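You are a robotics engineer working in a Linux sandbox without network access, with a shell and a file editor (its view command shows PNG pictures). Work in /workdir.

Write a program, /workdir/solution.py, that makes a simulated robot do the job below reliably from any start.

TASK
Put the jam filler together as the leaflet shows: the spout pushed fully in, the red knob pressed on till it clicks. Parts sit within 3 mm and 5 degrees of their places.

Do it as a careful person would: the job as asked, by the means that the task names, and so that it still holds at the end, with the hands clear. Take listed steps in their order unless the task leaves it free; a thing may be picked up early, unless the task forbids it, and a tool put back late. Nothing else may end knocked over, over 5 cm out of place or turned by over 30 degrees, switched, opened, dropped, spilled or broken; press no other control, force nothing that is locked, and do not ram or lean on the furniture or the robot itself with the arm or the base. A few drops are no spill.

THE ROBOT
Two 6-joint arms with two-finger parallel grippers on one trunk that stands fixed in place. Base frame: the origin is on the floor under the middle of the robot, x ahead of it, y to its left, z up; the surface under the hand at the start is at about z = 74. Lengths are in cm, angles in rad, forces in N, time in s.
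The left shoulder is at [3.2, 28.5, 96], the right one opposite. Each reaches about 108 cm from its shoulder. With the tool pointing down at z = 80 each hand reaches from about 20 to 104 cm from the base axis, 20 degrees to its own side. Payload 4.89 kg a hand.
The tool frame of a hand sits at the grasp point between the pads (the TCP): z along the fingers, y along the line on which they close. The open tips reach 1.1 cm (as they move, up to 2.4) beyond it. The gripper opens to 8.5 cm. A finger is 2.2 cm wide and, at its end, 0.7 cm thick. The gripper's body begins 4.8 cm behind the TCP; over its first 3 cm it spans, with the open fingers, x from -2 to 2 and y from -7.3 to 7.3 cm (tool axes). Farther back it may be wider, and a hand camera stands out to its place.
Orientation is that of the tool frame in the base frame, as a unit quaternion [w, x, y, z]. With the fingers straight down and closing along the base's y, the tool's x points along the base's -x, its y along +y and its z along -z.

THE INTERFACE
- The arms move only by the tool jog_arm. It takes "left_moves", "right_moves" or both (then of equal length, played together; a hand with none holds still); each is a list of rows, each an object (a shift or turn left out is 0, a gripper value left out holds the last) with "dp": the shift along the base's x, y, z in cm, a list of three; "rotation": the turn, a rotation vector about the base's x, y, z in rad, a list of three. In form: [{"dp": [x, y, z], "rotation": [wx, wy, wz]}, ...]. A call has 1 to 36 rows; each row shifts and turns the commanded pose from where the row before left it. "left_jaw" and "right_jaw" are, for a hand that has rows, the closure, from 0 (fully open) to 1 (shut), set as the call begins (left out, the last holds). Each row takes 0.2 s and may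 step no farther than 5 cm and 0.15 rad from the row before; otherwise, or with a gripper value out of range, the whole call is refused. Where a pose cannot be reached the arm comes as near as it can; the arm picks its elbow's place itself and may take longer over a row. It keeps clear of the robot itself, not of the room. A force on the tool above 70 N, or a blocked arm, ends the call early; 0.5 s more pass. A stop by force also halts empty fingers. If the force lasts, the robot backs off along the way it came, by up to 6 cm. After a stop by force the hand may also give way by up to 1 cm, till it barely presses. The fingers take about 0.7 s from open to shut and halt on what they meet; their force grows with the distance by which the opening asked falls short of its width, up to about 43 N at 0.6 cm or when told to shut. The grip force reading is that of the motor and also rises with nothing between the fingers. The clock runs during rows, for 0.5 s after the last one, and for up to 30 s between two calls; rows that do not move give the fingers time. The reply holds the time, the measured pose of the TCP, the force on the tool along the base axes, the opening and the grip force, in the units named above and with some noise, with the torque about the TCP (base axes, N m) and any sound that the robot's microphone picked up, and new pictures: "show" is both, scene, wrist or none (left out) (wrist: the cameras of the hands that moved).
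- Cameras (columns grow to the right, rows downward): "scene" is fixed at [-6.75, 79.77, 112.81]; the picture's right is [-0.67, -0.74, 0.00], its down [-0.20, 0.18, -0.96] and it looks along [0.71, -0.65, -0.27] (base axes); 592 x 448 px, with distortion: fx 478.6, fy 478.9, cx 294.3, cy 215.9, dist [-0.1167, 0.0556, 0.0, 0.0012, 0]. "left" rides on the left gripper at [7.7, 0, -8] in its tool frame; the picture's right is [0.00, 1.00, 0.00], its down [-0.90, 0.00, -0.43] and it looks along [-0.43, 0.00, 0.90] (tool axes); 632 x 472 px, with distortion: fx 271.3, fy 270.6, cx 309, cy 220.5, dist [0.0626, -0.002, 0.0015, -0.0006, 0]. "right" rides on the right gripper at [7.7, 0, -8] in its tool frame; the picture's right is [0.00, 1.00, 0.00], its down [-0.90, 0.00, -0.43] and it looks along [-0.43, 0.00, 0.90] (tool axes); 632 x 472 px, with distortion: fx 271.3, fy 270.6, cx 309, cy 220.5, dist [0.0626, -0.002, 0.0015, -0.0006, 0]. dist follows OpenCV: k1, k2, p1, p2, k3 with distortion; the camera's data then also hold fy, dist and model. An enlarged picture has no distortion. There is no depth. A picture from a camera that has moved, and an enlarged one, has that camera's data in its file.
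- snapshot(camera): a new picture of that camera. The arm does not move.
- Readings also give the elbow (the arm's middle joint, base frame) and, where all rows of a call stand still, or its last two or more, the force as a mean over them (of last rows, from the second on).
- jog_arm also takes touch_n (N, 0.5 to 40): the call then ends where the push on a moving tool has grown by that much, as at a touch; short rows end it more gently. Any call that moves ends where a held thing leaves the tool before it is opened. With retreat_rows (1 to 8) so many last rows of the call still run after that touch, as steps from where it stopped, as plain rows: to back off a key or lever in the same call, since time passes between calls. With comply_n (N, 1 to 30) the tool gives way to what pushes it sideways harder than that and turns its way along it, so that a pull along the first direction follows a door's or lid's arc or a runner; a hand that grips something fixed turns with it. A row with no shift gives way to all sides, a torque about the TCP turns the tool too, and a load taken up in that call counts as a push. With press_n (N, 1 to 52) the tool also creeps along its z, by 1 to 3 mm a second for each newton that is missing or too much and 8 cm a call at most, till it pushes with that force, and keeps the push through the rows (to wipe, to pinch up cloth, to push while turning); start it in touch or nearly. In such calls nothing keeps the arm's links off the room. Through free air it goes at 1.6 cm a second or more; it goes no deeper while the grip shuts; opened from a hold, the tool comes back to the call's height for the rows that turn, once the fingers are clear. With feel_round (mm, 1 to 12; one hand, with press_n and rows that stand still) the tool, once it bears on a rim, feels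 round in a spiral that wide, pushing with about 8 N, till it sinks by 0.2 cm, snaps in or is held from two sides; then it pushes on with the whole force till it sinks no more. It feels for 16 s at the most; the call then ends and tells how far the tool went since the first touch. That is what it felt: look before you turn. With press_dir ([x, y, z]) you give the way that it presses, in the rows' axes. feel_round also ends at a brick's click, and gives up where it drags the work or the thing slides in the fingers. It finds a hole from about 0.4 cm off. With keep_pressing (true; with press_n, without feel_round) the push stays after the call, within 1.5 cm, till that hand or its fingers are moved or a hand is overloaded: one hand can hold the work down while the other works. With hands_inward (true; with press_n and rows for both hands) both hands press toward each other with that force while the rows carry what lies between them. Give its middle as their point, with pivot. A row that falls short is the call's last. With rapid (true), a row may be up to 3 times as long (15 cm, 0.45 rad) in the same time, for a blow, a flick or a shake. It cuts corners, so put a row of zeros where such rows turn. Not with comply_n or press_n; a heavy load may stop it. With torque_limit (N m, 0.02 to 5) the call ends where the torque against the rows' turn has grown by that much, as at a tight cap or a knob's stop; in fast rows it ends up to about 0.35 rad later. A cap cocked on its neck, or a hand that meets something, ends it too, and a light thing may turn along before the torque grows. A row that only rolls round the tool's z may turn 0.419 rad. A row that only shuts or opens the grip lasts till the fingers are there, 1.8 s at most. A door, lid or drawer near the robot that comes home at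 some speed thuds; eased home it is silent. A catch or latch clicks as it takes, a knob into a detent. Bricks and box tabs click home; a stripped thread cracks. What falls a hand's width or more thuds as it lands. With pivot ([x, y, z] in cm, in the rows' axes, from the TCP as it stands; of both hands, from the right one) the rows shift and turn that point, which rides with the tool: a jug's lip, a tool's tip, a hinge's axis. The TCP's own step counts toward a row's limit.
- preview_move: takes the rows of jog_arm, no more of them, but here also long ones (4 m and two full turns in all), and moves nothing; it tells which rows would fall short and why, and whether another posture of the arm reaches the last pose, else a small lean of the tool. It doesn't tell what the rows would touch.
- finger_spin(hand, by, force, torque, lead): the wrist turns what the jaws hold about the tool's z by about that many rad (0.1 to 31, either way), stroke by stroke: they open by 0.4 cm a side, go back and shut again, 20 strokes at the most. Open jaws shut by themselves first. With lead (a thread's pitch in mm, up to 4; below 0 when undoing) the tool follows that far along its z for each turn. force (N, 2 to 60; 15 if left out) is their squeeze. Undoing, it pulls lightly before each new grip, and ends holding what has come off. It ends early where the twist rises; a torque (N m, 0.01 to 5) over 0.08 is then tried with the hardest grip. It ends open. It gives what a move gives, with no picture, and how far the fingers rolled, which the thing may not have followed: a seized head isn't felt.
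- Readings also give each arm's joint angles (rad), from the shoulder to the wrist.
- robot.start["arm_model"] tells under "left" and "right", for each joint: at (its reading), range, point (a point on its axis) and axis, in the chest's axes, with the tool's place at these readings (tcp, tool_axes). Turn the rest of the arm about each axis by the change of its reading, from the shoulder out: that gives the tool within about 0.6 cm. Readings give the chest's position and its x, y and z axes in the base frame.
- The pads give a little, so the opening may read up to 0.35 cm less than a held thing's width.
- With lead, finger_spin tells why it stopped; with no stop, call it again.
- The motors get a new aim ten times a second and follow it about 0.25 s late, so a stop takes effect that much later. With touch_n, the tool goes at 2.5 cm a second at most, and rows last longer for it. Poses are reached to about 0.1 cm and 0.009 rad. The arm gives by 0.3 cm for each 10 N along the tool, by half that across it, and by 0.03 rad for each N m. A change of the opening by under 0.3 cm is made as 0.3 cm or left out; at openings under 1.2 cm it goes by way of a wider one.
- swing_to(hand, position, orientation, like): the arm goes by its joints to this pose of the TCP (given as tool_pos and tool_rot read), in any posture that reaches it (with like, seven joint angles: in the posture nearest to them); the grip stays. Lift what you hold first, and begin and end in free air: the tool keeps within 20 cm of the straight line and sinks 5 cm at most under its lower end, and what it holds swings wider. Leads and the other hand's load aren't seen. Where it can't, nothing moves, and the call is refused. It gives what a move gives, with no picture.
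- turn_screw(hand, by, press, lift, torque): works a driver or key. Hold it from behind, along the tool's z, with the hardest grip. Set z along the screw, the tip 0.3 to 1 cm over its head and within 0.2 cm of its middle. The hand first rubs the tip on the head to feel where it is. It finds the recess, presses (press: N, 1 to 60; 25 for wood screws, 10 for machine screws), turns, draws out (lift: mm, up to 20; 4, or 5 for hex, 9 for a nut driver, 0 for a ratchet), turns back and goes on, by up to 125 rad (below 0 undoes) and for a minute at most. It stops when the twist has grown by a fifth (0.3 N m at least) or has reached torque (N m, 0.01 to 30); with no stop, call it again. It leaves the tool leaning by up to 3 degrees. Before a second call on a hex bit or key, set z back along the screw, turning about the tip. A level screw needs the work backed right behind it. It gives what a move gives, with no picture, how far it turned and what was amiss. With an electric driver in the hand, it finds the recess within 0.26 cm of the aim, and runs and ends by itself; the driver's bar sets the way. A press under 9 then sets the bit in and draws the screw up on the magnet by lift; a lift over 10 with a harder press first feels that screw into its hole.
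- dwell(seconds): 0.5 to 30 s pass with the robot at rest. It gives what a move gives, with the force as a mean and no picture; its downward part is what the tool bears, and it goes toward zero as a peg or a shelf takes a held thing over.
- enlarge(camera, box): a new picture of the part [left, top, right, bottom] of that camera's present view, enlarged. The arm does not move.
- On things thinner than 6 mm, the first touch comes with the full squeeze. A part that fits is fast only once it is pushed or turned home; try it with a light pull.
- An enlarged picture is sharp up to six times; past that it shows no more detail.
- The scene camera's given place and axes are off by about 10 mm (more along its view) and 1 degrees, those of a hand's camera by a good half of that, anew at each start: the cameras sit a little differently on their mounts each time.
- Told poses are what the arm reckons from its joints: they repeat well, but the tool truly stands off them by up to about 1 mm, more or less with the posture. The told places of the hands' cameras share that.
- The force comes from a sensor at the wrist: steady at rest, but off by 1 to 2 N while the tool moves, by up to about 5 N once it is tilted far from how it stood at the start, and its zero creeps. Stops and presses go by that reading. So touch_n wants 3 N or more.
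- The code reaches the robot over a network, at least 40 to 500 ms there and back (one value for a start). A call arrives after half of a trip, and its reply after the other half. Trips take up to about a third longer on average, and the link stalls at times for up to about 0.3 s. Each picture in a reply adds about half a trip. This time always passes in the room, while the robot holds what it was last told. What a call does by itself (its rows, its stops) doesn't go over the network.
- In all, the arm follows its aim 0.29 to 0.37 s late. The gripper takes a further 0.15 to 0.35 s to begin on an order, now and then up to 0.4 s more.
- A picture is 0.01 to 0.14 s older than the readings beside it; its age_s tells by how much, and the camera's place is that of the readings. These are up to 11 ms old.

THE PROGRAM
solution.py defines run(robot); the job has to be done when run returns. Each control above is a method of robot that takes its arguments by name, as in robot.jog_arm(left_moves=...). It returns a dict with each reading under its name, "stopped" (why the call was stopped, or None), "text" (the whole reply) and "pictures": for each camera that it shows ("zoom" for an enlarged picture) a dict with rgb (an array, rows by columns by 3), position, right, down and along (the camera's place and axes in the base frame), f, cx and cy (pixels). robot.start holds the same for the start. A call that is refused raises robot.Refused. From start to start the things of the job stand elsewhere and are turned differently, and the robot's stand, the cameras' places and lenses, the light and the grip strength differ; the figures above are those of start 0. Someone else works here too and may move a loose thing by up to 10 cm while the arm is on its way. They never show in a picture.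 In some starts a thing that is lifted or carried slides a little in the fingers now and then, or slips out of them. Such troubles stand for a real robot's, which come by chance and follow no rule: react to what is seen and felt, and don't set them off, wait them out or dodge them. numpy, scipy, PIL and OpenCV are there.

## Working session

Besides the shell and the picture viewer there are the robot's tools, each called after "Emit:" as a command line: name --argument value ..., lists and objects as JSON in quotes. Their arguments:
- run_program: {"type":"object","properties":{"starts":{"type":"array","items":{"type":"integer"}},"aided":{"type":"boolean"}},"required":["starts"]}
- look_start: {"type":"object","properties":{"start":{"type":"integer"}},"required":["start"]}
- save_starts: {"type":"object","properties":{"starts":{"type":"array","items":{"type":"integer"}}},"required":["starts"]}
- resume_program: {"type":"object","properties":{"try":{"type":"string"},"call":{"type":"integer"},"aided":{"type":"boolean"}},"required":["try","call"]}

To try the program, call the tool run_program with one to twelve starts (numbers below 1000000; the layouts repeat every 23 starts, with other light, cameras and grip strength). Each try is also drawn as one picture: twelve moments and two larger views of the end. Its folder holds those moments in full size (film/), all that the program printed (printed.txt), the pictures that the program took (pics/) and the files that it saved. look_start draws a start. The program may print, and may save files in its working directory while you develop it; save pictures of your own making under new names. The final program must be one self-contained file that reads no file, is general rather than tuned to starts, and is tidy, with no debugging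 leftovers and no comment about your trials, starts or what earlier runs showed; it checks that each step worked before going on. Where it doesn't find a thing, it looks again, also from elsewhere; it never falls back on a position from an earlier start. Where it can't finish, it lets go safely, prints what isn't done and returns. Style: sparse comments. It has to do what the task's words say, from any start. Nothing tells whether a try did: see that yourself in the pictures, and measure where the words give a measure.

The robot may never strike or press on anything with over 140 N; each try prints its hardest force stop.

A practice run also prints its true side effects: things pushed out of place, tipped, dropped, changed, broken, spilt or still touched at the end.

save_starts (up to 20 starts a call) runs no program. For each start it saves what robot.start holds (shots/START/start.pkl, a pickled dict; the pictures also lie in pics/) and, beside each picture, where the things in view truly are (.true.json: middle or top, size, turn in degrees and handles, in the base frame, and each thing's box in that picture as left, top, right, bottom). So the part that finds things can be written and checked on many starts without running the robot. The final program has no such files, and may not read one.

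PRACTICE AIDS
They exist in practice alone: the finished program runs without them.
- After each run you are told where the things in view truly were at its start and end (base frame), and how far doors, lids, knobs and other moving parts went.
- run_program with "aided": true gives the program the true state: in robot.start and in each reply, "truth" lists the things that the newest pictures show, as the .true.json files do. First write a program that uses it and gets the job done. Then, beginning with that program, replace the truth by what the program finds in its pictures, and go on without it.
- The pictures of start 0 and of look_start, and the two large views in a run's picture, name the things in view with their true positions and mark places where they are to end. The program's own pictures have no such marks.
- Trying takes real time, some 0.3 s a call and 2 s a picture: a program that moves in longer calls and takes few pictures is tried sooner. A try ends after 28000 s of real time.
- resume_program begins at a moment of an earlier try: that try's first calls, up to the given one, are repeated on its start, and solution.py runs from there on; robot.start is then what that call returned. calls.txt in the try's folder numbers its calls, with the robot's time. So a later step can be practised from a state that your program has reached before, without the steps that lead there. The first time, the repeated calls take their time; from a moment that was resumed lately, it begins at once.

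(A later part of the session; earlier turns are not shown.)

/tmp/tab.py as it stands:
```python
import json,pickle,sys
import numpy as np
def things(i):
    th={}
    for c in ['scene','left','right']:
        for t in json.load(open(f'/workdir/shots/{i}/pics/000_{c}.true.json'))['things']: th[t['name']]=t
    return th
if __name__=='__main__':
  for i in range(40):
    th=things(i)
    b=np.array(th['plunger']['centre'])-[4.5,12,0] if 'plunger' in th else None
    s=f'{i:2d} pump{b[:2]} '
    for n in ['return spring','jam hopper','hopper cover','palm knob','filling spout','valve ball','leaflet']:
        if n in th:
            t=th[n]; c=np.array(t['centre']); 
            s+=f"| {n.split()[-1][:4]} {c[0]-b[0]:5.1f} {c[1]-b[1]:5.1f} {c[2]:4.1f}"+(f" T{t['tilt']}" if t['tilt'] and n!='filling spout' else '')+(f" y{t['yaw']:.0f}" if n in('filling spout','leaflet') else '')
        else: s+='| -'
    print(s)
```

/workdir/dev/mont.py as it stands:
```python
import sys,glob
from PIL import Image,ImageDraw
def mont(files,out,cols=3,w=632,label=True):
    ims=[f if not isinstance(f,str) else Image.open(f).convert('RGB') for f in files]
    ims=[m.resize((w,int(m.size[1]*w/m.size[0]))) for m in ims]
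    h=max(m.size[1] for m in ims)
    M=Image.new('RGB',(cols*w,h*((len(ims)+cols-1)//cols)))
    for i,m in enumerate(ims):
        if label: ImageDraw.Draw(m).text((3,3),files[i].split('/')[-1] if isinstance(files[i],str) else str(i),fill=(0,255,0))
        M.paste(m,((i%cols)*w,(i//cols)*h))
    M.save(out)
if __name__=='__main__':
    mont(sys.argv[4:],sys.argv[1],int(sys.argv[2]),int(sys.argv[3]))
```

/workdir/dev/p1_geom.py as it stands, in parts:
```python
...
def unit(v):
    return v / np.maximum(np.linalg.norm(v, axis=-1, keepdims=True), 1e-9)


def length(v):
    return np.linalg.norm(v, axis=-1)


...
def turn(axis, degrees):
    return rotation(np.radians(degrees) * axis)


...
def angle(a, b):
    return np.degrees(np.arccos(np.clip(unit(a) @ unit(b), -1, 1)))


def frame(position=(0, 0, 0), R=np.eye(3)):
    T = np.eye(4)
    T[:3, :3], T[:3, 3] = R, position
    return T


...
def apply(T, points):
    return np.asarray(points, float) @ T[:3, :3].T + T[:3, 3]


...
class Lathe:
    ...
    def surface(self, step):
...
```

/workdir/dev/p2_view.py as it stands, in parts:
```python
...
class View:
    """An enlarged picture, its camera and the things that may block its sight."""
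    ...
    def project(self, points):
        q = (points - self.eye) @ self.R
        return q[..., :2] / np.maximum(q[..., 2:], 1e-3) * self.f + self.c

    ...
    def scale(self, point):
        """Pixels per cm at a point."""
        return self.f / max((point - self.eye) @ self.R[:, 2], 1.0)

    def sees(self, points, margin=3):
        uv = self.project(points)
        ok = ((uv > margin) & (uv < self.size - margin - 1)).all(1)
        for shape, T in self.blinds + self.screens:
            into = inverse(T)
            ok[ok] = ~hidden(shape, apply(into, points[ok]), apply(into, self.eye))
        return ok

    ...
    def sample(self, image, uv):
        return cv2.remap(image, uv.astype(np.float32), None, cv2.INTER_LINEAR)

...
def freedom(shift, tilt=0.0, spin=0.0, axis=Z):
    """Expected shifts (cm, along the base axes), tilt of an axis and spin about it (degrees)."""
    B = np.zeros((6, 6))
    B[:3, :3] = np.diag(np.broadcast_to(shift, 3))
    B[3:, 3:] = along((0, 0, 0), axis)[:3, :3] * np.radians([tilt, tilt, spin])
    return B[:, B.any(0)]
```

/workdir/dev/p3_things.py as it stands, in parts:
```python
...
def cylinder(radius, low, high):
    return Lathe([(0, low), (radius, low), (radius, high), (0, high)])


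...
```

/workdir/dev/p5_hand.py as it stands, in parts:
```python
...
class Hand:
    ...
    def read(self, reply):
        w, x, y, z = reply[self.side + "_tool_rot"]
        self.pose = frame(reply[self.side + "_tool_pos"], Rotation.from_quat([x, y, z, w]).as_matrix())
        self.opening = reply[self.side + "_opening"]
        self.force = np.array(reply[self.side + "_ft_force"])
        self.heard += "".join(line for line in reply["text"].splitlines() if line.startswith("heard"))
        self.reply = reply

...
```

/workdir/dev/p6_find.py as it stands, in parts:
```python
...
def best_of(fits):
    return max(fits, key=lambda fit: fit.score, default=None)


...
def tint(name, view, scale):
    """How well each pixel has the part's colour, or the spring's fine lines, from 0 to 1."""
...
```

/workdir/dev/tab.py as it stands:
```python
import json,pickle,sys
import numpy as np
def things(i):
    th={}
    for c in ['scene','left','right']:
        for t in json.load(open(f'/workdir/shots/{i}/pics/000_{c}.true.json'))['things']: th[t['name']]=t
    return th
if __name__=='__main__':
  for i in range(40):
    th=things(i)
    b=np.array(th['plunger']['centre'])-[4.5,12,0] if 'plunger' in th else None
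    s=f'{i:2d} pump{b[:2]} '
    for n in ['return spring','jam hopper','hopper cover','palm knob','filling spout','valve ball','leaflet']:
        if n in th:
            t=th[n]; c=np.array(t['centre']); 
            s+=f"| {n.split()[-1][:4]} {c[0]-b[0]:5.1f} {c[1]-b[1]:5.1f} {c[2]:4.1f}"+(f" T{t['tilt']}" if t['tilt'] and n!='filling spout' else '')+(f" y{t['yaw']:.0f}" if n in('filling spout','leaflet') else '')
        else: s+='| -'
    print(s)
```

Emit:
resume_program --try "019_start0" --call 97

```text
start 0: the program ran to its end; ended at 273 s after 28 calls; force stops 0; side effects: filler base is still touched; filler spring is still touched; picture: runs/020_start0/film.png
truly, at the start (base frame, cm): valve ball middle [64.0, 7.0, 77.0], turned -90.0 degrees; return spring middle [66.4, 12.2, 76.8], turned 50.0 degrees; plunger middle [79.0, 6.0, 81.5], turned -90.0 degrees; jam hopper middle [83.6, -27.0, 79.2], turned 119.0 degrees; hopper cover middle [66.1, -26.6, 76.6], turned 47.0 degrees; filling spout middle [62.5, -4.9, 77.2], turned 169.0 degrees; palm knob middle [60.1, 13.6, 76.7], turned 168.0 degrees; filler pump middle [74.5, -6.0, 79.5], turned -90.0 degrees; filler board middle [71.5, -6.0, 75.7], turned -90.0 degrees; leaflet middle [71.7, 45.4, 87.3], turned -83.0 degrees
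truly, at the end (base frame, cm): valve ball middle [76.0, -6.0, 78.8], turned -108.0 degrees; return spring middle [76.0, -6.0, 84.0], turned 41.0 degrees; plunger middle [79.0, 6.0, 81.5], turned -90.0 degrees; jam hopper middle [83.6, -27.0, 79.2], turned 119.0 degrees; hopper cover middle [66.1, -26.6, 76.6], turned 47.0 degrees; filling spout middle [62.5, -4.9, 77.2], turned 170.0 degrees; palm knob middle [60.1, 13.6, 76.7], turned 168.0 degrees; filler pump middle [74.5, -6.0, 79.5], turned -90.0 degrees; filler board middle [71.5, -6.0, 75.7], turned -90.0 degrees; small piece of dough middle [108.1, 10.0, 74.9]; small ridged block middle [111.4, 2.6, 74.6], turned -115.0 degrees; steel tray middle [112.5, -14.5, 76.1], turned -91.0 degrees
1] rot [0. 0. 0.] [-0.5, 0.5, -0.4] 
 cmd [ 0.   0.  -0.4] moved [-0.01  0.01 -0.4 ] err [-0.01  0.02 -0.01] rot [0. 0. 0.] [-0.4, 0.5, -0.6] 
 cmd [ 0.   0.  -0.4] moved [ 0.   -0.01 -0.41] err [-0.01  0.01 -0.02] rot [-0.001 -0.002  0.   ] [-0.6, 0.3, -0.1] 
 cmd [0.  0.  0.8] moved [-0.04 -0.02  0.81] err [-0.05 -0.01 -0.01] rot [0. 0. 0.] [-0.4, 0.7, -0.7] 
wait cmd [0 0 0] moved [0. 0. 0.] err [-0.05 -0.01 -0.01] rot [0. 0. 0.] [-0.1, 0.2, -0.7] 
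touch cmd [ 0.1  0.  -0.4] moved [ 0.1  -0.04 -0.37] err [-0.05 -0.05  0.02] rot [0. 0. 0.] [-0.4, 0.4, -0.4] 
touch cmd [-0.1  0.  -0.4] moved [-0.06  0.07 -0.39] err [-0.01  0.02  0.03] rot [-0.001 -0.002  0.   ] [-0.5, 0.3, -0.3] 
far cmd [-5  5  8] moved [-4.97  4.93  8.  ] err [ 0.02 -0.05  0.03] rot [-0.001 -0.004  0.   ] [-0.7, 0.2, -0.7] 
 cmd [0 0 0] moved [-0.01 -0.01 -0.02] err [ 0.01 -0.06  0.01] rot [-0.001 -0.004  0.   ] [-0.4, 0.1, -0.5] 
back cmd [ 5 -5 -8] moved [ 4.96 -4.97 -7.97] err [-0.03 -0.03  0.04] rot [-0.001 -0.004  0.   ] [-0.8, 0.7, 0.0] 
 cmd [0 0 0] moved [ 0.01  0.   -0.01] err [-0.02 -0.03  0.03] rot [-0.001 -0.004  0.   ] [-1.0, 0.8, -0.1] 
 cmd [0 0 0] moved [-0.01  0.    0.  ] err [-0.03 -0.03  0.03] rot [-0.001 -0.004  0.   ] [-0.8, 0.4, -0.3] 
 cmd [ 0.25  0.   -1.  ] moved [ 0.23  0.   -0.99] err [-0.05 -0.03  0.04] rot [-0.001 -0.004  0.   ] [-0.1, 0.3, 0.1] 
 cmd [0 0 0] moved [-0.2   0.   -1.88] err [-0.25 -0.03 -1.84] rot [ 0.004 -0.001 -0.   ] [-1.1, 0.3, 0.8] stopped in row 4 (left hand): it sank and bears again, or is held from two sides; the commanded pose is now the measured one
time_s: 273.1
left_tool_pos: [76.28, -6.21, 86.34]
left_tool_rot: [-0.007, 0.258, 0.966, -0.007]
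left_ft_force: [-1.1, 0.3, 0.8]
left_mean force: [-1.62, 0.91, 3.68]
left_wrist_torque: [-0.08, -0.11, 0.02]
left_opening: 1.99
left_gripper_force: 42.2
left_joint angles: [0.438, 1.011, 0.0, 0.764, 1.763, 1.555, -0.082]
left_elbow: [38.3, 26.1, 118.61]
right_tool_pos: [40.0, -31.95, 107.98]
right_tool_rot: [0.002, 0.0, 1.0, -0.001]
right_ft_force: [0.0, 0.0, 0.3]
right_mean force: [-0.01, -0.17, 0.07]
right_wrist_torque: [0.0, 0.01, 0.0]
right_opening: 8.52
right_gripper_force: 0.0
right_joint angles: [-0.099, -0.394, 0.0, 2.044, 1.653, 1.573, -0.099]
right_elbow: [-10.21, -39.7, 135.2]
left joints allow a turn about the tool's z of: [2.967, -3.142]
the left tool went since the first touch: [-0.2, 0.04, -1.38]
chest position: [-0.01, 0.0, 95.99]
chest axes: [[1.0, 0.0, 0.0001], [0.0, 1.0, 0.
```

```bash
cd /workdir; head -22 runs/020_start0/printed.txt
```

```text
[76.43 -6.18 88.48]
 cmd [0 0 0] moved [0. 0. 0.] err [0. 0. 0.] rot [0. 0. 0.] [-0.3, 0.6, -0.1] 
 cmd [0.  0.  1.5] moved [-0.01  0.    1.46] err [-0.01  0.   -0.04] rot [0. 0. 0.] [-0.7, 0.5, -0.6] 
 cmd [-0.2  0.   0. ] moved [-0.2  -0.03  0.07] err [-0.01 -0.03  0.03] rot [0. 0. 0.] [-0.8, 0.4, -0.5] 
 cmd [-0.1  0.   0. ] moved [-0.09  0.    0.  ] err [-0.   -0.03  0.03] rot [0. 0. 0.] [-0.5, 0.7, -0.4] 
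 cmd [0.1 0.  0. ] moved [ 0.05 -0.07 -0.04] err [-0.05 -0.1  -0.01] rot [0. 0. 0.] [-0.5, 0.6, -0.5] 
 cmd [0.05 0.   0.  ] moved [0.06 0.09 0.02] err [-0.04 -0.01  0.01] rot [0. 0. 0.] [-0.4, 0.5, -0.6] 
 cmd [0.05 0.   0.  ] moved [ 0.08 -0.07  0.  ] err [-0.01 -0.08  0.01] rot [0. 0. 0.] [-0.4, 0.6, -0.5] 
 cmd [0.05 0.   0.  ] moved [0. 0. 0.] err [-0.06 -0.08  0.01] rot [0. 0. 0.] [-0.6, 0.5, -0.5] 
 cmd [-0.05  0.    0.  ] moved [0. 0. 0.] err [-0.01 -0.08  0.01] rot [0. 0. 0.] [-0.7, 0.6, -0.3] 
 cmd [-0.05  0.    0.  ] moved [-0.06  0.07  0.  ] err [-0.02 -0.01  0.01] rot [0. 0. 0.] [-0.4, 0.6, -0.5] 
 cmd [0.  0.1 0. ] moved [0. 0. 0.] err [-0.02 -0.11  0.01] rot [0. 0. 0.] [-0.6, 0.5, -0.6] 
 cmd [0.   0.05 0.  ] moved [ 0.    0.15 -0.02] err [-0.02 -0.01 -0.01] rot [0. 0. 0.] [-0.8, 0.4, -0.6] 
 cmd [ 0.   -0.05  0.  ] moved [ 0.06 -0.09  0.  ] err [ 0.04 -0.05 -0.01] rot [0. 0. 0.] [-0.9, 0.4, -0.4] 
 cmd [ 0.   -0.05  0.  ] moved [-0.04 -0.04  0.01] err [-0.   -0.04  0.  ] rot [0. 0. 0.] [-0.4, 0.5, -0.5] 
 cmd [ 0.   -0.05  0.  ] moved [ 0.    0.   -0.01] err [-0.    0.01 -0.01] rot [0. 0. 0.] [-0.5, 0.5, -0.4] 
 cmd [ 0.   0.  -0.4] moved [-0.01  0.01 -0.4 ] err [-0.01  0.02 -0.01] rot [0. 0. 0.] [-0.4, 0.5, -0.6] 
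 cmd [ 0.   0.  -0.4] moved [ 0.   -0.01 -0.41] err [-0.01  0.01 -0.02] rot [-0.001 -0.002  0.   ] [-0.6, 0.3, -0.1] 
 cmd [0.  0.  0.8] moved [-0.04 -0.02  0.81] err [-0.05 -0.01 -0.01] rot [0. 0. 0.] [-0.4, 0.7, -0.7] 
wait cmd [0 0 0] moved [0. 0. 0.] err [-0.05 -0.01 -0.01] rot [0. 0. 0.] [-0.1, 0.2, -0.7] 
touch cmd [ 0.1  0.  -0.4] moved [ 0.1  -0.04 -0.37] err [-0.05 -0.05  0.02] rot [0. 0. 0.] [-0.4, 0.4, -0.4] 
touch cmd [-0.1  0.  -0.4] moved [-0.06  0.07 -0.39] err [-0.01  0.02  0.03] rot [-0.001 -0.002  0.   ] [-0.5, 0.3, -0.3] 
```

```bash
cd /workdir; python3 - <<'E'
import cv2,numpy as np
d='runs/019_start0/'
ims=[cv2.imread(d+n) for n in ['o066_seated_ball.jpg','o171_seated_spring.jpg']]
cv2.imwrite('/tmp/a.png',np.hstack(ims))
E
grep -n "information" dev/p*.py
```

```text
dev/p2_view.py:149:        self.score, self.scores, self.count, self.information = 0.0, [], 0, np.zeros((6, 6))
dev/p2_view.py:220:        self.information = J.T @ (J * w[:, None])
```

View /tmp/a.png

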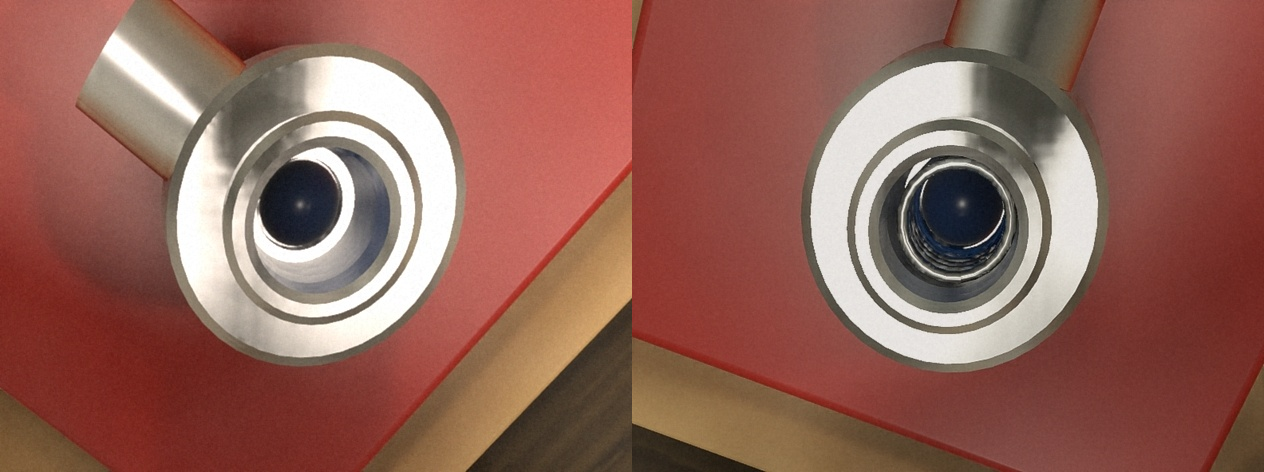

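```bash
cd /workdir; cat > dev/b2.py <<'E'
exec(open('/workdir/dev/off.py').read())
def mk(rgb,f,c,T):
    return View(dict(rgb=rgb,f=f,cx=c[0],cy=c[1],position=T[:3,3],right=T[:3,0],down=T[:3,1],along=T[:3,2]))
for p in sorted(glob.glob('/workdir/runs/*/bore_*.pkl')):
    rgb,f,c,T,pump=pickle.load(open(p,'rb')); v=mk(rgb,f,c,T); v.screens=[(PUMP,pump)]
    seat=pump@SEATS['spring']
    sp=best_of(Fit(LOOKS['spring'],seat@frame(R=turn(Z,a)),[v],freedom((.05,.05,.1),1,45)) for a in (0,120,240))
    ball=Fit(LOOKS['ball'],seat,[v],freedom(.05))
    pts=apply(seat,SKINS['ball'][SKINS['ball'][:,2]>.4]); pts=pts[v.sees(pts)]
    blue=v.sample(tint('ball',v,0),v.project(pts)[None]).mean()
    wall=apply(seat,cylinder(1.0,1.2,3.1).surface(.2)); wall=wall[(length((wall-seat[:3,3])[:,:2])>.95)]; wall=wall[v.sees(wall)]
    busy=v.sample(v.busy.astype(np.float32),v.project(wall)[None])
    print(p[14:],'spring %.2f n%d dz %.2f ball %.2f blue %.2f busy %.2f n%d'%(sp.score,sp.count,(sp.T-seat)[2,3],ball.score,blue,busy.mean(),len(wall)))
E
python3 dev/b2.py
```

```text
019_start0/bore_ball_66.pkl spring 0.17 n84 dz -0.04 ball 0.66 blue 0.60 busy 0.48 n337
019_start0/bore_spring_171.pkl spring 0.21 n95 dz 0.04 ball 0.51 blue 0.91 busy 0.82 n332
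```

```bash
cd /workdir; cat > dev/b2.py <<'E'
exec(open('/workdir/dev/off.py').read())
def mk(rgb,f,c,T):
    return View(dict(rgb=rgb,f=f,cx=c[0],cy=c[1],position=T[:3,3],right=T[:3,0],down=T[:3,1],along=T[:3,2]))
for p in sorted(glob.glob('/workdir/runs/*/bore_*.pkl')):
    rgb,f,c,T,pump=pickle.load(open(p,'rb')); v=mk(rgb,f,c,T); v.screens=[(PUMP,pump)]
    out=[]
    for name in('ball','spring'):
        far=unit((pump[:3,3]-v.eye)*(1,1,0))
        if name=='ball': pts=apply(pump@SEATS[name],SKINS['ball'][SKINS['ball'][:,2]>.4])
        else: pts=np.array([pump[:3,3]+turn(Z,a)@far*.97+h*Z for a in range(-40,41,10) for h in np.arange(5.2,6.8,.1)])
        pts=pts[v.sees(pts)]
        out.append((round(float(v.sample(tint(name,v,v.scale(pts[0])*.6).astype(np.float32),v.project(pts)[None]).mean()),2),len(pts)))
    print(p[14:],out,round(angle(pump[:3,3]+8.6*Z-v.eye,-Z)))
E
python3 dev/b2.py
```

```text
019_start0/bore_ball_66.pkl [(0.6, 37), (0.0, 144)] 7
019_start0/bore_spring_171.pkl [(0.91, 37), (1.0, 144)] 7
```

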